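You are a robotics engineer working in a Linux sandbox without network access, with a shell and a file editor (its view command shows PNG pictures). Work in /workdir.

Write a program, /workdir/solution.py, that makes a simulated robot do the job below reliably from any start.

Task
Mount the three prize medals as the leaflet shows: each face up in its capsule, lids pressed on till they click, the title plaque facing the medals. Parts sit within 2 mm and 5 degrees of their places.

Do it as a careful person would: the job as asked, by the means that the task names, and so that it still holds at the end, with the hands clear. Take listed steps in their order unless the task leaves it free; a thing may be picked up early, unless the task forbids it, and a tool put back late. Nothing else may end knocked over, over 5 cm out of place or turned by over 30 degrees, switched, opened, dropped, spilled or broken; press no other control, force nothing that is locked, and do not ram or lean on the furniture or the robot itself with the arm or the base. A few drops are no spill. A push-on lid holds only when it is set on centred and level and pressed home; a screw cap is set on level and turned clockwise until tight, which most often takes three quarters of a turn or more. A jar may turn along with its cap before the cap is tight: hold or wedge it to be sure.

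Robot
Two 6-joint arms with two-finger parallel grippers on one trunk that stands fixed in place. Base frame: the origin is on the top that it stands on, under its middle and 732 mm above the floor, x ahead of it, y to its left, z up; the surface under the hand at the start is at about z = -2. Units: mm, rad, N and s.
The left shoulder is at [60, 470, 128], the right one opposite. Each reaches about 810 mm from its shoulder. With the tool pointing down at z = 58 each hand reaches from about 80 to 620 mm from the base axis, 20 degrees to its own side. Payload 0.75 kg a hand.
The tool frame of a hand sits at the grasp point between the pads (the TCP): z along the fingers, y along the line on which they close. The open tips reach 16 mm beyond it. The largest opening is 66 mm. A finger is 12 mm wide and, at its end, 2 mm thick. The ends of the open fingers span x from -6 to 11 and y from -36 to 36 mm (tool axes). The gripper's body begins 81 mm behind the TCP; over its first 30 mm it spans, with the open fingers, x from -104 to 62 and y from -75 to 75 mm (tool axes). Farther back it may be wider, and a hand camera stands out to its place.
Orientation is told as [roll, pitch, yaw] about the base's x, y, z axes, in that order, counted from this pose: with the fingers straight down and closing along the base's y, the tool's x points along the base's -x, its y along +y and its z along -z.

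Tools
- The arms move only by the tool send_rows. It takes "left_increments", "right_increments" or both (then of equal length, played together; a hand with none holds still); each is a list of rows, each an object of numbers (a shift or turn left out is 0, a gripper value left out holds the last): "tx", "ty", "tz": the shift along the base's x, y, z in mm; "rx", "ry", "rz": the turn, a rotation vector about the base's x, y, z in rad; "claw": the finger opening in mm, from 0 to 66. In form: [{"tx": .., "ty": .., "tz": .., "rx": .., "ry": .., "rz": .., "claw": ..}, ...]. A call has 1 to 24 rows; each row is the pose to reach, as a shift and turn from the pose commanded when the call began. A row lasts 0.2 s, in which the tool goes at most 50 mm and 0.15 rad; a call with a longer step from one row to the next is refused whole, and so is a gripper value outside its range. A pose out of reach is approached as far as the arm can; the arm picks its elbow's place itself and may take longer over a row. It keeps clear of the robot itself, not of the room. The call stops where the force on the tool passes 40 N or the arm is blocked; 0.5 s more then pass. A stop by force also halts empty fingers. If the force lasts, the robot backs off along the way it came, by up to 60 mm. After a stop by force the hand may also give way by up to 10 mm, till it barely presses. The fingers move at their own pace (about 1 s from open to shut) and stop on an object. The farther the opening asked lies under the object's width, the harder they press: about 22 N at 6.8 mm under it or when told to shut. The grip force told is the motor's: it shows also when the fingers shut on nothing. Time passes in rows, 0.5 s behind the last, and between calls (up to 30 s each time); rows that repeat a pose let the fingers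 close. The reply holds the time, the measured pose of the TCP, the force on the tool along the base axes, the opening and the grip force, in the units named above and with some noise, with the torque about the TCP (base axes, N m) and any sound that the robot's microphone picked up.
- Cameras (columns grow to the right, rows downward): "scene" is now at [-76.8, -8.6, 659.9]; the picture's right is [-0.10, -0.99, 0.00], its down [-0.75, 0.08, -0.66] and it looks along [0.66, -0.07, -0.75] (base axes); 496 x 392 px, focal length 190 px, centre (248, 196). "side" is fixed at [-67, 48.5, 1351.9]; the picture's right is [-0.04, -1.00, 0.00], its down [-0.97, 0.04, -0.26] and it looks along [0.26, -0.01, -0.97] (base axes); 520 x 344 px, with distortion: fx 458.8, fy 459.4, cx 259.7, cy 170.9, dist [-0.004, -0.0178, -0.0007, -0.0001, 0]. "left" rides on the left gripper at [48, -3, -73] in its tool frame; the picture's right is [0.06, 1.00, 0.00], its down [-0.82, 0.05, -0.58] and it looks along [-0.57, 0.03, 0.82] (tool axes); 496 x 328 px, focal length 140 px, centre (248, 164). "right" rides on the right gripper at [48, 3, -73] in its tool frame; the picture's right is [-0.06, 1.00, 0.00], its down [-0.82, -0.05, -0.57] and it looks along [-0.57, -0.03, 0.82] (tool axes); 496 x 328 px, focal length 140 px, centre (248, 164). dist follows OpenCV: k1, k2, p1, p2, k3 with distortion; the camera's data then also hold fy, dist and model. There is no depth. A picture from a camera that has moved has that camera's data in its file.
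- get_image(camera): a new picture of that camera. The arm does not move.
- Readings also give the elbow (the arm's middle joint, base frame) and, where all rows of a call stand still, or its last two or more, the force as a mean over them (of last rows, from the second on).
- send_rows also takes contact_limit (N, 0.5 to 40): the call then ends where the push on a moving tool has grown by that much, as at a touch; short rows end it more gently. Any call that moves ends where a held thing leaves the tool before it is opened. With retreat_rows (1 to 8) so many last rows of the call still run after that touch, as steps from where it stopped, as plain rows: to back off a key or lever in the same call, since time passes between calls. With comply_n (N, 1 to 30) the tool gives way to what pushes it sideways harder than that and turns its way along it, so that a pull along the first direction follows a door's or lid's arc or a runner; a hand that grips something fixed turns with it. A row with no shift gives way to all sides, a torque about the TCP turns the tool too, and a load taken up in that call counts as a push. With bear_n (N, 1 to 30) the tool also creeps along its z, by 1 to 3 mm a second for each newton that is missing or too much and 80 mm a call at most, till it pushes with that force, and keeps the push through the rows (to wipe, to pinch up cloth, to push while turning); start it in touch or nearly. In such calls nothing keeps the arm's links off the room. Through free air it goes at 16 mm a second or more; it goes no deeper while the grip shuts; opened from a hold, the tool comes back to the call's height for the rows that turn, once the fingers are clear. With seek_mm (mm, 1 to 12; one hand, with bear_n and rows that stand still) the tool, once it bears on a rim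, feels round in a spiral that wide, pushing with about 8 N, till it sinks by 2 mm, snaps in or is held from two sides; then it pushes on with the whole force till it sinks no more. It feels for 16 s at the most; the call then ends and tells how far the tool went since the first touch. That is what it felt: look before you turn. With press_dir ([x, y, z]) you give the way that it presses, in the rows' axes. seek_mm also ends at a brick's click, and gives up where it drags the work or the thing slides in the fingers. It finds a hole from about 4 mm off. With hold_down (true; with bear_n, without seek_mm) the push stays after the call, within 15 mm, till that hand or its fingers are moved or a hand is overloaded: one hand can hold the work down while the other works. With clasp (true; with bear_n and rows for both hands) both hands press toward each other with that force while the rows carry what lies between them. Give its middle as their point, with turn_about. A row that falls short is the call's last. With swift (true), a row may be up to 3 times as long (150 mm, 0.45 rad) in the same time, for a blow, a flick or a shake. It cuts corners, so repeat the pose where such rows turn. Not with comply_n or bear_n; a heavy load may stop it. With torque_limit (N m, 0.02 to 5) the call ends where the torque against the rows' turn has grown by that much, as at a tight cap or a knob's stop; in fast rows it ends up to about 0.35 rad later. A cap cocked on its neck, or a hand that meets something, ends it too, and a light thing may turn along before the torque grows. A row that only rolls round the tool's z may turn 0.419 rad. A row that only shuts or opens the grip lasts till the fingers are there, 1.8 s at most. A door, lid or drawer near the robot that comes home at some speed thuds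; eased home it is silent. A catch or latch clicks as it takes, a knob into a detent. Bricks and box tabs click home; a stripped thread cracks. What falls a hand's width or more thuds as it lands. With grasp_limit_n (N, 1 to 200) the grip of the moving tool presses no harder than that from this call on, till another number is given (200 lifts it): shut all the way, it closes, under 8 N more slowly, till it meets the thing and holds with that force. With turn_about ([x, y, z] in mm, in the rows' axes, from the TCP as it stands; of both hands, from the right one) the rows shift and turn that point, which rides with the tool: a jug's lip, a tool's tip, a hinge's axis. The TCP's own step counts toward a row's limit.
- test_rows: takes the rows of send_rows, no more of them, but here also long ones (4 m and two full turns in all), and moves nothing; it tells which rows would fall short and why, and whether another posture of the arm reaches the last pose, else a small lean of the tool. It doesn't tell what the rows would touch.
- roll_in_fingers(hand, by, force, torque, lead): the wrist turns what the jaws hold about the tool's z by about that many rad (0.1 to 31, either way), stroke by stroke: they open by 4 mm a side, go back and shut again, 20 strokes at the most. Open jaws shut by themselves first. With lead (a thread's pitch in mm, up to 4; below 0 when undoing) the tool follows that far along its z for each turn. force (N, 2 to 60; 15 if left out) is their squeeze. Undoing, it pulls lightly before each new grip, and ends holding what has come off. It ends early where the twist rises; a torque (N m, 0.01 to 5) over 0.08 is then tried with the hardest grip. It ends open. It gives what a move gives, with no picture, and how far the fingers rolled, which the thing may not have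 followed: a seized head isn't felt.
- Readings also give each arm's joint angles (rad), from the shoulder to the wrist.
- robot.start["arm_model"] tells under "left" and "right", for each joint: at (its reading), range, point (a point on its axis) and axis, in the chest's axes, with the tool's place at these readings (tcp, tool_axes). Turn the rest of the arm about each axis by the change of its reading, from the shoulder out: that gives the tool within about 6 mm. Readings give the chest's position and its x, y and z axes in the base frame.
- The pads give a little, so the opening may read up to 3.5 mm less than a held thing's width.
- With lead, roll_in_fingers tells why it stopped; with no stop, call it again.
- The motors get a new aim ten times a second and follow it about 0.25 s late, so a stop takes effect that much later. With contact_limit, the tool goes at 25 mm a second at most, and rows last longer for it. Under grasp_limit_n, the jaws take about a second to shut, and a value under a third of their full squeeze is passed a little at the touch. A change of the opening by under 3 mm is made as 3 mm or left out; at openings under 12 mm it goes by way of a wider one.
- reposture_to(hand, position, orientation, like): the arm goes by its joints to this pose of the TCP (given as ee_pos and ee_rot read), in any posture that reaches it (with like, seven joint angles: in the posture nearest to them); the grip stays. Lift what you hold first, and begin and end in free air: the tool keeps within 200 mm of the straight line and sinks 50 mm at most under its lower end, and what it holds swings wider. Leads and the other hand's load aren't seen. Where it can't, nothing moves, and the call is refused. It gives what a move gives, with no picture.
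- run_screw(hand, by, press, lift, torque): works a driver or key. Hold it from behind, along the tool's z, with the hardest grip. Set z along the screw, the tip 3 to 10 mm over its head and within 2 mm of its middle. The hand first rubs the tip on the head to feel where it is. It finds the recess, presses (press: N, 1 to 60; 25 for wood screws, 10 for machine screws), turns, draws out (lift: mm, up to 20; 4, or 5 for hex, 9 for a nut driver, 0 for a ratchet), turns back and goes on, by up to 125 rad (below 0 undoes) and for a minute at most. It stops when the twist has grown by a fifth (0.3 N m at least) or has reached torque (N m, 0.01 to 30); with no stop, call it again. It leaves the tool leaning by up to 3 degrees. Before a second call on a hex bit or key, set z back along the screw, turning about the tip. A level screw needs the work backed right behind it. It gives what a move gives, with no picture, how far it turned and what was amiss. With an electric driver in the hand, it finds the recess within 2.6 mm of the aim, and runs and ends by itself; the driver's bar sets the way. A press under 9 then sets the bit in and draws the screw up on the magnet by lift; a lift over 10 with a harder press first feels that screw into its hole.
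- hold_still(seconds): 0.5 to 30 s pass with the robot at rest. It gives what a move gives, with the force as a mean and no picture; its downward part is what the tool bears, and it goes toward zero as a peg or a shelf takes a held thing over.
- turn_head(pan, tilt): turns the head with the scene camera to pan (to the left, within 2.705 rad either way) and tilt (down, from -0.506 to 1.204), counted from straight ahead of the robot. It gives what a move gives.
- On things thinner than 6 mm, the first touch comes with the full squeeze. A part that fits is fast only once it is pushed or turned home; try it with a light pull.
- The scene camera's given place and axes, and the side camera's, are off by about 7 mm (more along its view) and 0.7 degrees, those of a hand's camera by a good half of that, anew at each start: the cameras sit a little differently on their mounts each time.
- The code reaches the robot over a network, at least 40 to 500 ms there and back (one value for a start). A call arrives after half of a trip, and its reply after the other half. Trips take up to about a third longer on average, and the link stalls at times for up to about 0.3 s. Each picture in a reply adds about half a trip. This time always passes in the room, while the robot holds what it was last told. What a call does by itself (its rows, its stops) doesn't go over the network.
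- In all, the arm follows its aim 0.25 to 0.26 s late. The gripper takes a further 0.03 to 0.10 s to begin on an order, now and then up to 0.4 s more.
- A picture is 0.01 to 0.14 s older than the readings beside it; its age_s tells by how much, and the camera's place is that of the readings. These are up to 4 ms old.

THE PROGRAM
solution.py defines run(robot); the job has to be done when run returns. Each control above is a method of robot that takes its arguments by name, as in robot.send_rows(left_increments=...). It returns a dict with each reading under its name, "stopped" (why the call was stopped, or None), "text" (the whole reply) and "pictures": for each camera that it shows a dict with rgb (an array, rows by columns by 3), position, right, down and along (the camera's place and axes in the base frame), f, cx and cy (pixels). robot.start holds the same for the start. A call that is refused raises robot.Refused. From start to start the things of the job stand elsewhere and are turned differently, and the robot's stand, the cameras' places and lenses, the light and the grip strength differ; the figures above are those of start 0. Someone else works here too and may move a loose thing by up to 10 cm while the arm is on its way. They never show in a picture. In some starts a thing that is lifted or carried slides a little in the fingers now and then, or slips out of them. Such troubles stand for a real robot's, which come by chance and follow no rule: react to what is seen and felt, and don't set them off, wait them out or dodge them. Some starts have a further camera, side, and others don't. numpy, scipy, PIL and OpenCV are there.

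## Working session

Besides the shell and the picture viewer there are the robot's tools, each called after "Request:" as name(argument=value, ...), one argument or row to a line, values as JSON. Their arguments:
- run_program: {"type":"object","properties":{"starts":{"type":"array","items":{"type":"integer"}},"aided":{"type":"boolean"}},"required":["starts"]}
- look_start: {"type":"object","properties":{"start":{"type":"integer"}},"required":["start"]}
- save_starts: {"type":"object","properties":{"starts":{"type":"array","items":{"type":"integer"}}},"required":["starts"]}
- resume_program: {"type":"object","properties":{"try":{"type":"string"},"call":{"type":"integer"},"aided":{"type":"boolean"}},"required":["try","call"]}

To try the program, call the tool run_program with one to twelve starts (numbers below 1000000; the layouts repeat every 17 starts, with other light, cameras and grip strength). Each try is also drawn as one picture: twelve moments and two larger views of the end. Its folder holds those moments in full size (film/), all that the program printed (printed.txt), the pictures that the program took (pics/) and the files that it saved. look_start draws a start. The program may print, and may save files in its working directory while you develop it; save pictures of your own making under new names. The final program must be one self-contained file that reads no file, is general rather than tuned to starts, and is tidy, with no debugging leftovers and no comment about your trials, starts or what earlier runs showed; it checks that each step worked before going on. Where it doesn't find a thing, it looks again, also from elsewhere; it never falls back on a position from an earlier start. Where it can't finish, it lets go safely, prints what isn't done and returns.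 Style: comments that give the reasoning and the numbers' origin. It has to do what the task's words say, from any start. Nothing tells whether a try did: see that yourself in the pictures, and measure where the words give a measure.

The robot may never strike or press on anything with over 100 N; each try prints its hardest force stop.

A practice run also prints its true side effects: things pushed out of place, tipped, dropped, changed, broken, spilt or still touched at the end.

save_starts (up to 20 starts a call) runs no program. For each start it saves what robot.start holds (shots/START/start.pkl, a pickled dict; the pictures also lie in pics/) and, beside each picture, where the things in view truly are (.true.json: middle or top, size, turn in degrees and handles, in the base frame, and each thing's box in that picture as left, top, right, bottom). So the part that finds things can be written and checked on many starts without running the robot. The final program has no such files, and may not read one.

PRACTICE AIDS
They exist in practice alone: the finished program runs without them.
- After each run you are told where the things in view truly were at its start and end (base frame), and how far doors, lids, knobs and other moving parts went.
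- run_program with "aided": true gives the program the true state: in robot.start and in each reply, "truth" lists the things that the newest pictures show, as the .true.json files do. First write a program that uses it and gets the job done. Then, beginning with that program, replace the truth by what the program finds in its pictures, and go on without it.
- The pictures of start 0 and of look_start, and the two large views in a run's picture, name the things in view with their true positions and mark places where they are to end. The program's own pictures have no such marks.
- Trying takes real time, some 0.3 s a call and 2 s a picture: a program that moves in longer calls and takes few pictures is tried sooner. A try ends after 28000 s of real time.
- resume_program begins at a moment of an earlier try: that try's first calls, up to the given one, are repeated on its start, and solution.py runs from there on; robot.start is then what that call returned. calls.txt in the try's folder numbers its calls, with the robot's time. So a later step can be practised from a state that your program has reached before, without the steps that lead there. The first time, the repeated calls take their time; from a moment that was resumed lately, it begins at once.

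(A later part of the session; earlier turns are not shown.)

```bash
cd /workdir && cat p2_vision.py | head -420
```

```text
# Weights on log R, G, B that rise across an edge toward the named side. Differences
# of logarithms do not depend on exposure or colour cast.
BLUE, GREEN, YELLOW, GOLD = (-0.5, -0.5, 1.0), (-1.0, 1.0, 0.0), (0.1, 1.0, -1.0), (1.0, 0.0, -0.7)
LIGHT, DIM, DARK, RED = (0.3, 0.2, 0.5), (-0.3, -0.2, -0.5), (-0.3, -0.4, -0.3), (0.9, -0.6, 0.0)


class View:
    """A picture, and its camera's pose in the frame in which things are sought."""

    def __init__(self, picture):
        self.rgb = picture["rgb"].astype(np.float32)
        self.f = picture["f"]
        self.centre = np.array([picture["cx"], picture["cy"]]) - 0.5
        axes = np.array([picture["right"], picture["down"], picture["along"]]).T
        self.camera = pose(turn(turn_vector(axes)), picture["position"])
        self.clear = np.zeros(self.rgb.shape[:2], np.uint8)
        self.clear[3:-3, 3:-3] = 1

    def pixels(self, points):
        """Pixels of points that are given in the camera's frame."""
        return self.centre + self.f * points[..., :2] / np.maximum(points[..., 2:], 1.0)

    def project(self, points):
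        return self.pixels(apply(inv(self.camera), points))

    def sample(self, pixels, image=None, order=1):
        image = self.rgb if image is None else image
        grid = pixels.reshape(len(pixels), -1, 2).astype(np.float32)
        values = cv2.remap(image, grid, None, order, borderMode=cv2.BORDER_REPLICATE)
        return values.reshape(pixels.shape[:-1] + image.shape[2:])

    def sees(self, pixels):
        return self.sample(np.clip(pixels, -9, 9999), self.clear, cv2.INTER_NEAREST) > 0

    def hide(self, pixels, margin=3):
        """Mark the convex hull of these pixels as covered."""
        hull = cv2.convexHull(np.clip(pixels, -3000, 3000).round().astype(np.int32))
        cv2.fillConvexPoly(self.clear, hull, 0)
        cv2.polylines(self.clear, [hull], True, 0, 2 * margin)

    def find_edges(self, pixels, normals, signals, reach):
        """Offset along each normal of the best rising edge within reach, and its strength."""
        steps = np.arange(-reach - 3, reach + 3.01, 0.25)
        colours = self.sample(pixels[:, None] + normals[:, None] * steps[:, None], order=cv2.INTER_CUBIC)
        slope = gaussian_filter1d(colours, 2.5, axis=1, order=1) * 4
        rise = (slope / (gaussian_filter1d(np.maximum(colours, 0), 6, axis=1) + 10) * signals[:, None]).sum(2)
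        peaks = np.zeros_like(rise)
        peaks[:, 1:-1] = (rise[:, 1:-1] > rise[:, :-2]) & (rise[:, 1:-1] >= rise[:, 2:])
        score = rise * peaks * np.maximum(1 - 0.6 * (steps / reach) ** 2, 0) * (abs(steps) <= reach)
        best, rows = np.clip(score.argmax(1), 8, len(steps) - 9), np.arange(len(pixels))
        # The log signal picks the edge but leans to its darker side. The centre of the
        # plain colour slope within two pixels does not.
        window = best[:, None] + np.arange(-8, 9)
        change = np.maximum((slope[rows[:, None], window] * slope[rows, best][:, None]).sum(2), 0)
        change = np.maximum(change - 0.4 * change.max(1, keepdims=True), 0) + 1e-9
        return (steps[window] * change).sum(1) / change.sum(1), np.maximum(score[rows, best], 0)


# An outline is an array with a row for each point: position, tangent and the signal
# that is higher on the tangent's left, as seen from the camera.
def line(a, b, signal, count):
    a, b = np.array(a, float), np.array(b, float)
    along = (np.arange(count)[:, None] + 0.5) / count
    return np.hstack([a + (b - a) * along, np.tile(np.r_[unit(b - a), signal], (count, 1))])


def ring(count):
    angles = np.arange(count) * 2 * np.pi / count
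    return np.c_[np.cos(angles), np.sin(angles), np.zeros(count)]


def rectangle(x0, x1, y0, y1, near_z, far_z, eye, signal, counts):
    """A block's outline: at near_z where its side faces the eye, else at far_z."""
    corners = np.array([(x0, y0, 0), (x1, y0, 0), (x1, y1, 0), (x0, y1, 0)], float)
    rows = np.vstack([line(a, b, signal, count)
                      for a, b, count in zip(corners, np.roll(corners, -1, 0), counts * 2)])
    rows[:, 2] = np.where(((eye - rows[:, :3]) * np.cross(rows[:, 3:6], UP)).sum(1) > 0, near_z, far_z)
    return rows


def circle(centre, radius, near_z, far_z, eye, signal, count=48):
    """A cylinder's outline: at near_z where its outside faces the eye, else at far_z."""
    out = ring(count)
    points = np.r_[centre, 0] + radius * out
    points[:, 2] = np.where(((eye - points) * out).sum(1) > 0, near_z, far_z)
    return np.hstack([points, np.cross(UP, out), np.tile(signal, (count, 1))])


class Fit:
    """Gauss-Newton fit of outlines to the edges in pictures.

    Each term is (view, outline, place): outline(eye) gives the rows as seen from the
    eye, place(x) their pose in the camera's frame for the parameters x. prior is the
    covariance of x about zero, and reaches are the shrinking search widths in pixels.
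    """

    SIGMA = 0.5  # px; neighbouring points share their errors, so over twice the scatter
    WEAKEST = 0.025  # an edge's least rise in log intensity per pixel

    def __init__(self, terms, prior, reaches, start=0.0):
        self.x, self.covariance = np.zeros(len(prior)) + start, prior
        information = inv(prior)
        for reach in reaches:
            rows = [self.linearise(*term, reach) for term in terms]
            jacobian, offset, strength = (np.concatenate(column) for column in zip(*rows))
            found, step = strength > self.WEAKEST, np.zeros(len(self.x))
            for width in np.array([1, 0.5, 0.25, 0.25]) * max(reach, 2.4):
                weight = found / (1 + ((offset - jacobian @ step) / width) ** 2) ** 2
                weighted = jacobian.T * weight / max(self.SIGMA, reach / 5) ** 2
                self.covariance = inv(information + weighted @ jacobian)
                step = self.covariance @ (weighted @ offset - information @ self.x)
            self.x = self.x + step
        good = found & (abs(offset - jacobian @ step) < 0.8)
        self.good = np.split(good, np.cumsum([len(row[1]) for row in rows])[:-1])
        self.hits, self.share = int(good.sum()), good.sum() / max(len(good), 12)
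        self.strength = float((np.minimum(strength, 0.2) * good).sum() / max(len(good), 12))

    def linearise(self, view, outline, place, reach):
        placed = place(self.x)
        rows = outline(inv(placed)[:3, 3])
        points = apply(placed, rows[:, :3])
        visible = view.sees(view.pixels(points)) & (points[:, 2] > 15)
        if not visible.any():
            return np.zeros((0, len(self.x))), np.zeros(0), np.zeros(0)
        rows = rows[visible]
        pixels = view.pixels(points[visible])
        tangents = unit(view.pixels(apply(placed, rows[:, :3] + 0.1 * rows[:, 3:6])) - pixels)
        normals = np.c_[tangents[:, 1], -tangents[:, 0]]
        jacobian = [((view.pixels(apply(place(self.x + d), rows[:, :3])) - pixels) * normals).sum(1)
                    for d in np.eye(len(self.x)) * 1e-5]
        return (np.array(jacobian).T * 1e5, *view.find_edges(pixels, normals, rows[:, 6:], reach))


# Sizes in mm, in the stand's frame: its origin lies on the board under the stand's
# middle, x points to the slot, y to the left. They were measured from close pictures.
BOARD, STAND, FELT = (-79.0, 168.5, -309.0, 309.0), (-50.0, 50.0, -118.0, 118.0), (-46.3, 27.3, -114.5, 114.5)
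TABLE_Z, PEG_Z, FLOOR_Z, FELT_Z, SLOT_Z = -14.0, 9.0, 16.0, 21.3, 26.0
SOCKETS = {"small": (-10.4, 76.0), "large": (-10.4, 0.0), "medium": (-10.4, -78.0)}
SOCKET_RADII = {"small": 19.6, "large": 26.6, "medium": 23.1}
SLOT, PEGS = (38.8, 0.0), ((110.0, -90.0), (110.0, 0.0), (110.0, 95.0))
FOAM = 11.7  # from a cup's underside to the foam that its medal lies on


def inside(box, points):
    return (points[..., 0] > box[0]) & (points[..., 0] < box[1]) & (points[..., 1] > box[2]) & (points[..., 1] < box[3])


def distance_to(places, points):
    return np.min([norm(points[:, :2] - place, axis=1) for place in places], 0)


def ground(points):
    """The height of table, board or stand under the points."""
    return np.select([inside(box, points) for box in (FELT, STAND, BOARD)], [FELT_Z, FLOOR_Z, 0.0], TABLE_Z)


def stand_outline(eye):
    sockets = [circle(SOCKETS[size], SOCKET_RADII[size], FELT_Z, FLOOR_Z, eye, -np.array(BLUE), 36)
               for size in SOCKETS]
    return np.vstack([rectangle(*FELT, FLOOR_Z, FELT_Z, eye, BLUE, (16, 38))] + sockets)


def crisp_outline(eye):
    """The stand's outline without the felt's sides where they face the eye: shadow and slot blur their foot."""
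    rows = stand_outline(eye)
    facing = ((eye - rows[:, :3]) * np.cross(rows[:, 3:6], UP)).sum(1)
    limit = np.where(rows[:, 0] == FELT[1], 0.0, 0.2 * (eye[2] - FELT_Z))
    return rows[(facing < limit) | (rows[:, 8] < 0)]


def board_outline(eye):
    return rectangle(*BOARD, 0, 0, eye, GREEN, (16, 40))


def finger_outline(width):
    """Outer edge, end and inner edge of both fingers in the tool's frame."""
    edges = [((13.5, 12.65, -10), (8.42, 2.74, 14), 14), ((7.5, 0, 15.5), (-1, 0, 15.5), 7),
             ((-1.98, 0.04, 14), (-10.88, 2.57, -10), 14)]
    rows = []
    for a, b, count in edges:
        a, b = np.add(a, (0, width / 2, 0)), np.add(b, (0, width / 2, 0))
        rows += [line(a, b, DARK, count), line(b * (1, -1, 1), a * (1, -1, 1), DARK, count)]
    return np.vstack(rows)


def find_stand(view):
    """The stand's pose in the base frame from the scene camera, and the share of edges found."""
    def place(x):
        return pose(turn((0, 0, x[3])), x[:3] + (300, 0, 10))

    terms = [(view, outline, lambda x: inv(view.camera) @ place(x)) for outline in (stand_outline, board_outline)]
    fits = [Fit(terms, np.diag([300, 300, 8, 0.3]) ** 2, (10, 6, 4, 2), (x, y, 0, 0))
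            for x in range(-120, 121, 40) for y in range(-200, 201, 50)]
    best = max(fits, key=lambda fit: fit.hits)
    return place(best.x), best.share


class Part:
    """Something to be mounted. Its pose is that of the middle of its underside."""

    def __init__(self, kind, size, radius, height):
        self.kind, self.size, self.name = kind, size, f"{size} {kind}"
        self.radius, self.height = radius, height
        self.pose, self.fell, self.seated = None, False, False

    def fit(self, views, guess, sigma, reaches, yaw=0.0, pivot=(0, 0, 0)):
        """Fit the outline near a guessed pose; sigma is in the part's axes, turned by yaw and set at pivot."""
        terms = [(view, self.outline, lambda x, seen=inv(view.camera) @ guess: seen @ nudge(x)) for view in views]
        spread = np.kron(np.eye(2), turn(yaw * UP)) * sigma
        spread[:3, 3:] = np.cross(pivot, spread[3:, 3:].T).T
        fit = Fit(terms, spread @ spread.T, reaches)
        fit.pose = guess @ nudge(fit.x)
        return fit

    def match(self, views, poses):
        """A quick score for each of many poses: how much the outline stands out from its sides."""
        total, weights = np.zeros(len(poses)), np.full(len(poses), 0.15)
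        for view in views:
            distance = norm(poses[:, :3, 3] - view.camera[:3, 3], axis=1)
            image = np.log(view.rgb + 10) @ np.float32(self.signal)
            for chunk in np.array_split(np.arange(len(poses)), len(poses) // 4000 + 1):
                chunk = chunk[view.sees(view.project(poses[chunk, :3, 3])) & (distance[chunk] < 420)]
                if not len(chunk):
                    continue
                seen = (inv(view.camera) @ poses[chunk]).astype(np.float32)
                eyes = -np.einsum("nij,ni->nj", seen[:, :3, :3], seen[:, :3, 3])
                on, off = self.probes(eyes)
                pixels = [view.pixels(points @ seen[:, :3, :3].transpose(0, 2, 1) + seen[:, None, :3, 3])
                          for points in on + off]
                values = [view.sample(p, image) for p in pixels]
                contrast = np.min(values[:len(on)], 0) - np.max(values[len(on):], 0)
                weight = view.sees(pixels[-1]) * (250 / distance[chunk, None]) ** 2 / contrast.shape[1]
                total[chunk] += (np.clip(contrast, -0.1, 0.2) * weight).sum(1)
                weights[chunk] += weight.sum(1)
        return total / weights


class Disc(Part):
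    """A cup, a medal, a lid, or the closed capsule that they make."""

    RADII = {"small": 19.0, "medium": 22.5, "large": 26.0}
    # What each kind adds to that radius, and its height.
    SHAPES = {"cup": (0.0, 17.0), "lid": (3.0, 9.0), "medal": (-3.0, 5.0), "capsule": (3.0, 19.5)}
    # The edges that show: distance inside the radius, height on the near and on the
    # far side, and what lies inside. Cups and lids are clear but for a light band.
    EDGES = {"cup": [(2.55, 15.9, 11.2, DIM), (0.2, 11.2, 16.8, LIGHT)],
             "lid": [(2.8, 5.5, 0.5, DIM), (-0.1, 0.7, 5.3, LIGHT)],
             "medal": [(-0.1, 3.5, 3.4, RED)],
             "capsule": [(5.5, 13.5, 14.2, DIM), (0.15, 10.5, 16.7, LIGHT)]}
    LOOSE = (1.5, 0.09, 0.09, 0.001)  # sigma of height, lean and turn at rest; a circle does not show its turn

    def __init__(self, kind, size):
        super().__init__(kind, size, self.RADII[size] + self.SHAPES[kind][0], self.SHAPES[kind][1])
        self.edges, self.signal = self.EDGES[kind], self.EDGES[kind][-1][3]
        self.width = 2 * self.radius

    def outline(self, eye):
        return np.vstack([circle((0, 0), self.radius - inset, near, far, eye, signal)
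                          for inset, near, far, signal in self.edges])

    def hull(self, placed):
        return apply(placed, np.vstack([ring(16) * self.radius + UP * z for z in (0, self.height)]))

    def distance(self, points):
        """How far points in the part's frame lie beside it."""
        return norm(points[..., :2], axis=-1) - self.radius

    def in_fingers(self, view, placed, yaw, pivot):
        """The pose of the held part, or None. It can slide along the pads, and pivot between them when touched."""
        firm, loose = (1.5, 0.3, 0.7, 0.004, 0.008, 0.004), (4, 0.3, 2.5, 0.006, 0.15, 0.004)
        fits = [self.fit([view], placed, sigma, reaches, yaw, pivot)
                for sigma, reaches in ((firm, (3, 2, 2)), (loose, (4, 3, 2, 2)), (loose, (10, 6, 3, 2, 2)))]
        fit = max(fits, key=lambda fit: fit.share + 0.08 * (fit is fits[0]))
        return fit.pose if fit.share > 0.5 else None

    def probes(self, eyes):
        """Points on the light band or the medal's face, and points beside it."""
        out = ring(24).astype(np.float32)
        facing = (eyes @ out.T > self.radius)[..., None]
        edges = [out * (self.radius - inset) + np.where(facing, near, far) * UP for inset, near, far, _ in self.edges]
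        if len(edges) == 1:
            return [edges[0] - 2.5 * out, edges[0] - 9 * out], [edges[0] + 2.5 * out]
        return [(edges[0] + edges[1]) / 2], [edges[0] - 3 * out, edges[1] + 3 * out]

    def resting(self, places, support):
        """How the part would lie at each place: flat, or leaning on the edge that it overlaps."""
        heights = support(places[:, None] + ring(48) * self.radius)
        high, low = heights.max(1), heights.min(1)
        borne = heights >= high[:, None] - 6
        overhang, tilt = self.radius * np.cos(np.pi * borne.mean(1)), 0.0
        for _ in range(4):
            tilt = np.where(overhang > 0, np.arctan2(high - low, overhang + self.radius * np.cos(tilt)), 0)
        poses = np.tile(np.eye(4), (len(places), 1, 1))
        poses[:, :3, :3] = Rotation.from_rotvec(np.cross(unit(borne @ ring(48)), UP) * tilt[:, None]).as_matrix()
        poses[:, :3, 3] = places + UP * np.where(tilt > 0, low + self.radius * np.sin(tilt), high)[:, None]
        if self.kind != "medal":
            return poses
        poses[distance_to(PEGS, places) < 14, 2, 3] = PEG_Z
        return poses[distance_to(SOCKETS.values(), places) > 14]  # an empty socket looks like a medal


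class Plaque(Part):
    """The title plaque, upright. Its text faces along its -x."""

    HALF = np.array([2.0, 44.4, 16.0])
    EDGE_ON = 18.0  # mm from its plane, within which a camera makes out only its top face
    END = 43.7  # where the top face seems to end, its edges being rounded
    LOOSE = (0.3, 0.004, 0.01, 0.03)  # it stands on something level

    def __init__(self):
        super().__init__("plaque", "title", self.HALF[1], 2 * self.HALF[2])
        self.signal, self.width = YELLOW, 2 * self.HALF[0]

    def outline(self, eye):
        """The edges between a face that the eye sees and one that it does not."""
        if abs(eye[0]) < self.EDGE_ON:
            return np.vstack([line(self.HALF * (s, -s, 2), self.HALF * (s, s, 2), GOLD, 16) for s in (1, -1)])
        middle, rows = self.HALF[2] * UP, []
        for a, b in itertools.combinations(self.hull(np.eye(4)) - middle, 2):
            faces = np.flatnonzero(a == b)
            if len(faces) == 2 and ((eye - middle)[faces] / a[faces] > 1).sum() == 1:
                a, b = (a, b) if np.cross(a, b) @ (eye - middle) > 0 else (b, a)
                a, b = a + 0.8 * unit(b - a), b - 0.8 * unit(b - a)  # the corners are rounded
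                rows.append(line(a + middle, b + middle, YELLOW, int(norm(b - a) / 5) + 6))
        return np.vstack(rows)

    def ends(self, view, placed):
        """Where the gold ends on the line along the top face, by the step between the 5 mm on either side."""
        along = np.arange(-80, 80.1, 0.25)
        pixels = view.project(apply(placed, along[:, None] * (0, 1, 0) + self.height * UP))
        step = np.convolve(np.log(view.sample(pixels) + 10) @ GOLD, np.repeat((1, 0, -1), (20, 1, 20)) / 20, "same")
        step *= abs(abs(along) - self.END) < 25
        ends = [(-side * step * (side * along > 0)).argmax() for side in (-1, 1)]
        return along[ends] if abs(step[ends]).min() > 0.15 else None

    def fit(self, views, guess, sigma, reaches):
        """Seen edge on, its sides give its place across and its turn, and its ends its place along."""
        fit = super().fit(views, guess, sigma, reaches)
        if len(views) == 1 and abs(apply(inv(fit.pose), views[0].camera[:3, 3])[0]) < self.EDGE_ON:
            ends = self.ends(views[0], fit.pose)
            if ends is not None and abs(ends[1] - ends[0] - 2 * self.END) < 7:
                fit.pose = fit.pose @ pose(position=(0, ends.mean(), 0))
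            else:
                fit.share = 0
        return fit

    def in_fingers(self, view, placed, yaw, pivot):
        """Slide and pivot the held plaque till its ends lie on the rays along which they are seen."""
        true = np.array([-self.END, self.END])
        for _ in range(3):
            ends, eye = self.ends(view, placed), apply(inv(placed), view.camera[:3, 3])
            if ends is None:
                return None
            lever = pivot[2] - self.height - true * (eye[1] - ends) / (eye[2] - self.height)
            slide, angle = np.linalg.solve(np.c_[(1, 1), lever], ends - true)
            placed = placed @ pose(turn((angle, 0, 0)), pivot + (0, slide, 0)) @ pose(position=-pivot)
        return placed

    def hull(self, placed):
        return apply(placed, np.array(list(itertools.product((-1, 1), (-1, 1), (0, 2)))) * self.HALF)

    def distance(self, points):
        return norm(np.maximum(abs(points[..., :2]) - self.HALF[:2], 0), axis=-1)

    def probes(self, eyes):
        """Points on the top face, and points over it and beyond its ends."""
        on = [(0, y, 31) for y in np.linspace(-41, 41, 8)] + [(0, y, 31) for y in (-42, -40, 40, 42)]
        out = [(0, 0, 14)] * 8 + [(0, y, 0) for y in (-8, -8, 8, 8)]
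        return [np.float32(on)], [np.float32(on) + np.float32(out)]

    def resting(self, places, support):
        """Upright on board or table, away from their edges, which have its colour."""
        heights = support(places[:, None] + ring(8) * 12)
        places = (places + heights[:, :1] * UP)[(np.ptp(heights, axis=1) == 0) & (heights[:, 0] <= 0)]
        poses = np.vstack([np.tile(pose(turn((0, 0, yaw))), (len(places), 1, 1)) for yaw in (-0.1, 0, 0.1)])
        poses[:, :3, 3] = np.tile(places, (3, 1))
        return poses


def fine_detail(image):
    return cv2.GaussianBlur(image, None, 0.8) - cv2.GaussianBlur(image, None, 3)


def engraving(size):
    """A medal's engraving at each whole degree of turn, 40 px to its radius, with its top (+x) up.

    As close pictures show it: dots 12 degrees apart at 0.78 of the radius but for a
    gap at the top, and a word at 0.47 of the radius over the middle and under it.
    """
    face = np.zeros((400, 400), np.float32)
    for angle in np.radians(np.arange(30, 331, 12)):
        cv2.circle(face, (round(199.5 + 156 * np.sin(angle)), round(199.5 - 156 * np.cos(angle))), 9, 1, -1)
    rank, height = {"large": ("FIRST", 38), "medium": ("SECOND", 28), "small": ("THIRD", 34)}[size]
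    for word, row, width, height in ((rank, 106, 154, height), ("FAIR", 295, 126, 38)):
        text = cv2.putText(np.zeros((80, 400), np.uint8), word, (5, 60), cv2.FONT_HERSHEY_TRIPLEX, 2, 255, 5)
        x, y, w, h = cv2.boundingRect(text)
        face[row - height // 2:row + height // 2, 200 - width // 2:200 + width // 2] = (
            cv2.resize(text[y:y + h, x:x + w], (width, height)) / 255)
    face = fine_detail(cv2.resize(face, (80, 80), interpolation=cv2.INTER_AREA))
    face *= np.hypot(*np.mgrid[-39.5:40, -39.5:40]) < 34
    faces = np.array([cv2.warpAffine(face, cv2.getRotationMatrix2D((39.5, 39.5), degrees, 1), (80, 80),
                                     flags=cv2.INTER_CUBIC).ravel() for degrees in range(360)])
    return unit(faces - faces.mean(0))  # what is the same at every turn tells nothing


def turn_scores(view, medal):
    """How well a dark engraving matches a level medal at each whole degree of turn, within 4 px of its place."""
    grid = np.mgrid[43.5:-44:-1, 43.5:-44:-1, 0:1].reshape(3, 88, 88).transpose(1, 2, 0) * medal.radius / 40
    pixels = view.project(grid + medal.pose[:3, 3] + medal.height * UP)
    image = fine_detail(np.log(np.maximum(view.sample(pixels, order=cv2.INTER_CUBIC).sum(2), 0) + 30))
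    image = np.tanh(image / (3 * image[24:64, 24:64].std() + 1e-3)) * view.sees(pixels) / 20  # tames the glints
    windows = np.lib.stride_tricks.sliding_window_view(image, (80, 80)).reshape(-1, 6400)
    return (-windows @ engraving(medal.size).T).max(0)
```

```bash
cd /workdir && cat p3_arm.py rec.py
```

```text
TIPS = np.array([3.3, 0.0, 15.5])  # the point between the fingers' ends, in the tool's frame


def hand(point, yaw, lean=0.0):
    """The tool's pose with its tips at a point; with a positive lean it points ahead."""
    return pose(turn(yaw * UP) @ turn((0, -lean, 0)) @ DOWN, point) @ pose(position=-TIPS)


class Trouble(Exception):
    """A step did not work out."""


class Hopeless(Exception):
    """Trying again will not help."""


class Arm:
    """One arm with its camera. All poses are true ones, in the stand's frame.

    The readings are off by degrees, so a Kalman filter learns the errors from the
    pictures. Its state: six joint offsets, the camera's seat on the hand (6), the
    base against the board (4), the board against the stand (3), and each joint's
    play, which is new after every move.
    """

    SIGMA = np.array([0.012, 0.015, 0.015, 0.04, 0.04, 0.06] + [4, 4, 8] + [0.007] * 3 + [10, 10, 10, 0.02]
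                     + [0.7, 0.7, 0.003] + [0.0007, 0.001, 0.001, 0.002, 0.004, 0.002])
    # Measured on the arm: a joint stops short of its command by BAND (rad), shoulder
    # and elbow give way by SAG (rad per mm of lever to the wrist), and each joint is
    # a spring of STIFFNESS (N mm per rad).
    BAND = np.array([4.3, 10.5, 7.5, 2.2, 1.7, 4]) * 1e-3
    SAG = np.array([0, 41e-6, 35e-6, 0, 0, 0])
    STIFFNESS = np.array([43, 170, 150, 10, 37, 10]) * 1e3

    def __init__(self, robot, side):
        self.robot, self.side, self.sign = robot, side, 1 if side == "left" else -1
        self.model = Kinematics(robot.start, side)
        self.clicks = 0
        self.read(robot.start)
        self.nominal_mount = inv(self.model.forward(self.q)) @ View(robot.start["pictures"][side]).camera
        self.base, self.state, self.covariance = np.eye(4), np.zeros(25), np.diag(self.SIGMA ** 2)
        self.command, self.trim, self.parked = None, np.zeros(6), False
        rest = pose(DOWN, (290, self.sign * 430, 240))
        self.rest = self.model.inverse(rest, self.model.posture(rest))
        self.part, self.held, self.grip_yaw = None, None, 0.0

    def read(self, reply):
        """Joint angles from the readings, each weighted by its noise."""
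        self.width, self.force = reply[self.side + "_gripper_width"], np.array(reply[self.side + "_force"])
        self.clicks += "snap" in str(reply.get("heard"))
        q = np.array(reply[self.side + "_joint angles"])[Kinematics.JOINTS]
        rotation = Rotation.from_euler("xyz", reply[self.side + "_ee_rot"]).as_matrix() @ DOWN
        tool, jacobian = self.model.jacobian(q)
        weights = np.repeat([1 / 0.1, 1 / 0.003], 3)
        error = gap(tool, pose(rotation, reply[self.side + "_ee_pos"])) * weights
        self.q = q + np.linalg.lstsq(np.vstack([jacobian * weights[:, None], np.eye(6) / 0.001]),
                                     np.r_[error, np.zeros(6)], rcond=None)[0]

    def board(self, state):
        return level((state[16], state[17], 0), state[18])

    def frame(self, state):
        return self.board(state) @ level(state[12:15], state[15]) @ self.base

    def mount(self, state):
        return self.nominal_mount @ nudge(state[6:12])

    def tool(self, q=None, state=None):
        q, state = self.q if q is None else q, self.state if state is None else state
        return self.frame(state) @ self.model.forward(q + state[:6] + state[19:])

    def tips_z(self):
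        """The height of the fingertips' lowest corner."""
        return apply(self.tool(), [(x, 0, TIPS[2]) for x in (-1.0, 7.5)])[:, 2].min()

    def bearing(self, point):
        """The direction from the shoulder to a point."""
        way = point - apply(self.frame(self.state), self.model.points[0])
        return np.arctan2(way[1], way[0])

    def joints(self, target, near=None):
        """The joint readings at which the tool truly has this pose."""
        target = inv(self.frame(self.state)) @ target
        q = self.model.inverse(target, self.model.posture(target) if near is None else near)
        if q is not None:
            q = q - self.state[:6] - self.state[19:]
        if q is None or (q < self.model.limits[:, 0] + 0.04).any() or (q > self.model.limits[:, 1] - 0.04).any():
            raise Trouble("out of reach")
        return q

    def picture(self):
        view = View(self.robot.get_image(camera=self.side)["pictures"][self.side])
        view.q, view.width = self.model.inverse(view.camera @ inv(self.nominal_mount), self.q), self.width
        if view.q is None:
            view.q = self.q
        return view

    def fit_mount(self, views):
        """Find the camera's seat from the outline of the open fingers."""
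        rows, view = finger_outline(views[0].width), views[0]
        darkness = np.mean([np.log(view.rgb + 10) @ np.float32(DARK) for view in views], 0)
        points = apply(inv(self.nominal_mount), rows[:, :3])
        along = unit(view.pixels(apply(inv(self.nominal_mount), rows[:, :3] + rows[:, 3:6])) - view.pixels(points))
        inward = along[:, ::-1] * (1, -1)
        shifts = np.mgrid[-10:10.1:0.75, -10:10.1:0.75, -21:21.1:1.5].reshape(3, -1).T
        pixels = view.pixels(points - shifts[:, None])
        contrast = view.sample(pixels + inward, darkness) - view.sample(pixels - inward, darkness)
        start = np.zeros(25)
        start[6:9] = shifts[np.clip(contrast, -0.1, 0.3).mean(1).argmax()]
        terms = [(view, lambda eye: rows, lambda x: inv(self.mount(x))) for view in views]
        fit = Fit(terms, np.diag(self.SIGMA ** 2), (3, 2, 2), start)
        note(self.side, 'mount', fit.share, fit.x[6:9])  #D
        if fit.share < 0.45:
            raise Trouble("the fingers do not show")
        self.state, self.covariance = fit.x, fit.covariance

    def locate(self, view, covered=()):
        """Correct the filter by the edges of stand and board, and give the view its true pose."""
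        self.state[19:], self.covariance[19:], self.covariance[:, 19:] = 0, 0, 0
        self.covariance[19:, 19:] = np.diag(self.SIGMA[19:] ** 2)
        self.covariance[:6, :6] += np.eye(6) * 0.0004 ** 2
        mount = self.mount(self.state)
        for side in (1, -1):
            finger = view.pixels(apply(inv(mount), [(x, side * (view.width / 2 + y), z) for x, y, z in
                                                    ((8.5, 0, 15.5), (-1.5, 0, 15.5), (-20, 4, -35))]))
            edge = view.centre[0] + side * 300
            view.hide(np.vstack([finger, (edge, finger[0, 1] + 20), (edge, 400), (finger[2, 0], 400)]), 2)
        view.camera, unhidden = self.tool(view.q) @ mount, view.clear.copy()
        for points in covered:
            view.hide(view.project(points), 2)

        def stand(x):
            return inv(self.tool(view.q, self.state + x) @ self.mount(self.state + x))

        terms = [(view, crisp_outline, stand), (view, board_outline, lambda x: stand(x) @ self.board(self.state + x))]
        if self.covariance[5, 5] < 0.03 ** 2:
            fit = Fit(terms, self.covariance, (8, 4, 2, 2))
        else:
            starts = np.random.default_rng(0).multivariate_normal(np.zeros(25), self.covariance, 12)
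            fit = max((Fit(terms, self.covariance, (24, 16, 8, 4, 2, 2), start) for start in starts),
                      key=lambda fit: fit.hits)
        view.located = fit.hits > 25 and fit.share > 0.5
        view.info = [(int(g.sum()), len(g)) for g in fit.good]  #D
        if view.located:
            self.state, self.covariance = self.state + fit.x, fit.covariance
        view.tool, view.clear = self.tool(view.q), unhidden
        view.camera = view.tool @ self.mount(self.state)

    def allow_shift(self):
        """Stand and board are loose: after a touch, let the filter find them anew."""
        for index, sigma in ((12, 0.3), (13, 0.3), (15, 0.001), (16, 1.0), (17, 1.0), (18, 0.008)):
            self.covariance[index, index] += sigma ** 2

    def sag(self, q):
        _, points, axes = self.model.chain(q)
        return self.SAG * (np.cross(points[4] - points, -UP) * axes).sum(1)

    def sync(self, q):
        """Rows count from the last command, which no reading tells. This sets it outright."""
        command = q - self.sag(q)
        target = self.model.forward(command)
        self.read(self.robot.reposture_to(
            hand=self.side, position=target[:3, 3].tolist(), like=np.insert(command, 2, 0).tolist(),
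            orientation=Rotation.from_matrix(target[:3, :3] @ DOWN).as_euler("xyz").tolist()))
        self.command = command

    def rows(self, commands, **more):
        origin = self.model.forward(self.command)
        rows = [dict(zip(("tx", "ty", "tz", "rx", "ry", "rz"), gap(origin, self.model.forward(q)).tolist()), **more)
                for q in commands]
        return {self.side + "_increments": rows}

    def keeps_clear(self, target):
        """Near its shoulder the hand may meet the robot's own body. The robot is asked, with 10 mm to spare."""
        way = (target[:3, 3] - apply(self.frame(self.state), self.model.points[0])) * (1, 1, 0)
        if norm(way) > 260:
            return True
        commands = [self.joints(shifted(target, z * UP - 10 * unit(way))) for z in (70, 0)]
        return "short" not in self.robot.test_rows(**self.rows(commands))["text"]

    def send(self, commands, claw=None, **options):
        """Play joint commands as rows, with more between them where a step is too long for one row."""
        path = []
        for a, b in zip([self.command] + commands, commands):
            way = gap(self.model.forward(a), self.model.forward(b))
            path += list(np.linspace(a, b, int(max(norm(way[:3]) / 45, norm(way[3:]) / 0.14)) + 2)[1:])
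        fingers = {} if claw is None else {"claw": float(claw)}
        for first in range(0, len(path), 24):
            commands = path[first:first + 24]
            reply = self.robot.send_rows(**self.rows(commands, **fingers), **options)
            self.read(reply)
            self.command, self.parked = commands[-1], False
            if reply["stopped"] or "out of reach" in reply["text"]:
                self.command = None
                raise Trouble(f"the arm stopped: {reply['stopped'] or 'out of reach'}")

    def move(self, *targets, claw=None, speed=32.0):
        """Go through the poses on straight lines, easing in and out, with sag and friction offset."""
        commands, q, start = [], self.q, self.tool()
        for target in targets:
            way = gap(start, target)
            count = int(1.3 * max(norm(way[:3]), 290 * norm(way[3:])) / speed) + 2
            for s in np.arange(1, count + 1) / count:
                s -= 0.3 * np.sin(2 * np.pi * s) / (2 * np.pi)
                before, q = q, self.joints(pose(turn(way[3:] * s) @ start[:3, :3], start[:3, 3] + way[:3] * s), q)
                commands.append(q - self.sag(q) + np.clip((q - before) / 1e-3, -1, 1) * self.BAND)
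            start = target
        self.send(commands + commands[-1:], claw)
        if norm(gap(self.tool(), start)[:3]) > 15:
            self.command = None
            raise Trouble("the arm fell short")

    def settle(self, target, rise, gain):
        """Come down on a pose the same way each time, so that friction repeats and can be trimmed."""
        q = self.joints(target, self.q)
        up = self.joints(shifted(target, rise * UP), q) - q
        aside = np.array([0.006, 0, 0, 0.008, 0, 0.012])  # gives the joints that a descent leaves still a side to come from
        band, end = np.where(aside > 0, 1, -np.sign(up)) * self.BAND, q - self.sag(q) + self.trim
        top = end + up - band
        self.send([top, top - aside, top - aside, top + 2 * band * (aside > 0)]
                  + [end + up * left + band for left in (0.75, 0.5, 0.25, 0, 0, 0)])
        self.miss = q - self.q  #D
        self.trim = np.clip(self.trim + gain * (q - self.q), -0.02, 0.02)

    def sink_line(self, point):
        """How a point on the hand moves for each mm that the shoulder lowers it."""
        _, points, axes = self.model.chain(self.q)
        frame = self.frame(self.state)
        way = np.cross(frame[:3, :3] @ axes[1], point - apply(frame, points[1]))
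        return way / -way[2]

    def sink(self, depth):
        """Lower the tool by the shoulder alone, so that the other joints stay where they stuck."""
        step = np.eye(6)[1] * depth / -self.model.jacobian(self.q)[1][2, 1]
        count = int(abs(depth) / 2.5) + 1
        self.send([self.command + step * min(k / count, 1) for k in range(1, count + 2)])

    def slide(self, shift, twist=0.0):
        """Move the tips sideways and turn them about the vertical by the wrist alone, which keeps their height."""
        tool, jacobian = self.model.jacobian(self.q)
        jacobian[:3] += np.cross(jacobian[3:].T, tool[:3, :3] @ TIPS).T
        step = np.linalg.solve(jacobian[[0, 1, 5], 3:], np.r_[(shift @ self.frame(self.state)[:3, :3])[:2], twist])
        step = np.r_[0, 0, 0, step + np.clip(step / 0.004, -1, 1) * self.BAND[3:]]
        self.send([self.command + step * share for share in (0.5, 1, 1)])

    def push(self, q, force):
        """Bear straight down from the posture q. A command that merely lay deeper would also push sideways."""
        give = -force * self.model.jacobian(q)[1][2] / self.STIFFNESS
        command = q - self.sag(q) + give + np.clip(give / 0.02, -1, 1) * self.BAND
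        self.send([(self.command + command) / 2, command, command])

    def grip(self, claw, force=200, ease=0.0):
        """Move the fingers with the joints unloaded; a joint on the verge of sliding would jump."""
        rest = self.q - self.sag(self.q) - ease * self.BAND * np.eye(6)[1]
        self.send([rest] * 2)
        self.send([rest], claw, grasp_limit_n=force)

    def rise(self, height, speed=15.0):
        """Straight up, till the tips are at least this high."""
        lift = height - apply(self.tool(), TIPS)[2]
        if lift > 4:
            self.move(shifted(self.tool(), lift * UP), speed=speed)

    def park(self):
        if not self.parked:
            self.rise(70)
            self.move(self.tool(self.rest), claw=66)
            self.parked = True

    def regain(self):
        """A stop resets the commands of both arms. Take command again; the arm that was stopped first rises."""
        if self.command is None:
            self.read(self.robot.send_rows(**{self.side + "_increments": [{"tz": z} for z in (8, 16, 24, 32)]}))
        self.sync(self.q)


import pickle, traceback, time
NOTES = []
class Rec:
    def __init__(s, robot):
        s._r = robot; s.start = robot.start; s.Refused = robot.Refused; s.calls = []; s.truth = {}; s.tn = {}; s.S = None; s.job = None
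        s._t(robot.start)
    def _t(s, r):
        for t in r.get('truth') or []: s.truth[t['name']] = t; s.tn[t['name']] = len(s.calls)
    def __getattr__(s, n):
        def f(**k):
            r = getattr(s._r, n)(**k); s.calls.append((n, k, {a: b for a, b in r.items() if a != 'pictures'})); s._t(r)
            if r.get('heard') or r.get('stopped'): note('   !!', n, r.get('heard'), r.get('stopped'))
            if 'out of reach' in r.get('text', '') and n != 'test_rows': note('   !!', [l[:200] for l in r['text'].split('\n') if 'out of reach' in l])
            return r
        return f
REC = [None]
def note(*a):
    np.set_printoptions(precision=1, suppress=True, linewidth=250)
    with open('notes.txt', 'a') as f: print(len(REC[0].calls), *['%.2f' % x if isinstance(x, float) else x for x in a], file=f)
def keep(tag, view, *sets, **k):
    d = dict(view.__dict__, rgb=cv2.imencode('.png', view.rgb.astype(np.uint8))[1], clear=cv2.imencode('.png', view.clear)[1])
    R = REC[0]; J = R.job
    NOTES.append(dict(tag=tag, n=len(R.calls), view=d, sets=[view.project(s) for s in sets], truth=dict(R.truth), S=R.S,
                      poses={p.name: p.pose for p in J.parts}, held=[(a.part.name, a.held.copy(), a.grip_yaw) for a in J.arms if a.part], **k))
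def rim(part, placed, view):
    return apply(placed, part.outline(apply(inv(placed), view.camera[:3, 3]))[:, :3])
def tname(p):
    return 'title plaque' if p.kind == 'plaque' else dict(small='bronze', medium='silver', large='gold')[p.size] + ' prize medal' if p.kind == 'medal' else f'{p.size} capsule {p.kind}'.replace('capsule capsule', 'capsule cup')
def versus(job, part, placed=None):
    R = REC[0]; T = R.truth; placed = part.pose if placed is None else placed
    out = ['at', placed[:3, 3], 't%.1f' % (tilt(placed) * 57.3)]
    if R.S is None and all(k + ' prize medal' in T for k in ('gold', 'silver', 'bronze')):
        m = np.array([T[k + ' prize medal']['centre'] for k in ('gold', 'silver', 'bronze')]); d = m[1] - m[0]
        Q = turn([0, 0, (np.arctan2(d[1], d[0]) - np.pi / 2 + np.radians(T['gold prize medal']['yaw'] + 90)) / 2]); R.S = pose(Q, m.mean(0) - Q @ [110, 5 / 3, 11.4]); R.yaw0 = T['gold prize medal']['yaw']
    t = T.get(tname(part))
    if t and R.S is not None:
        out += ['TRUE' if R.tn[tname(part)] == len(R.calls) else 'old', apply(inv(R.S), t['centre']) - placed[:3, 2] * (8.5 if part.kind == 'capsule' else part.height / 2), 't%d' % t['tilt']] + (['y%d' % (t['yaw'] - R.yaw0)] if part.kind in ('medal', 'plaque') else [])
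    return out
_run = run
def run(robot):
    REC[0] = R = Rec(robot); t0 = time.time()
    try: _run(R)
    except Exception: note(traceback.format_exc()); print(traceback.format_exc()[-600:])
    note('END real', time.time() - t0, 'cpu', time.process_time())
    pickle.dump(dict(start=robot.start, calls=R.calls), open('log.pkl', 'wb'))
    for i in range(0, len(NOTES), 60): pickle.dump(NOTES[i:i + 60], open('views%02d.pkl' % (i // 60), 'wb'))
```

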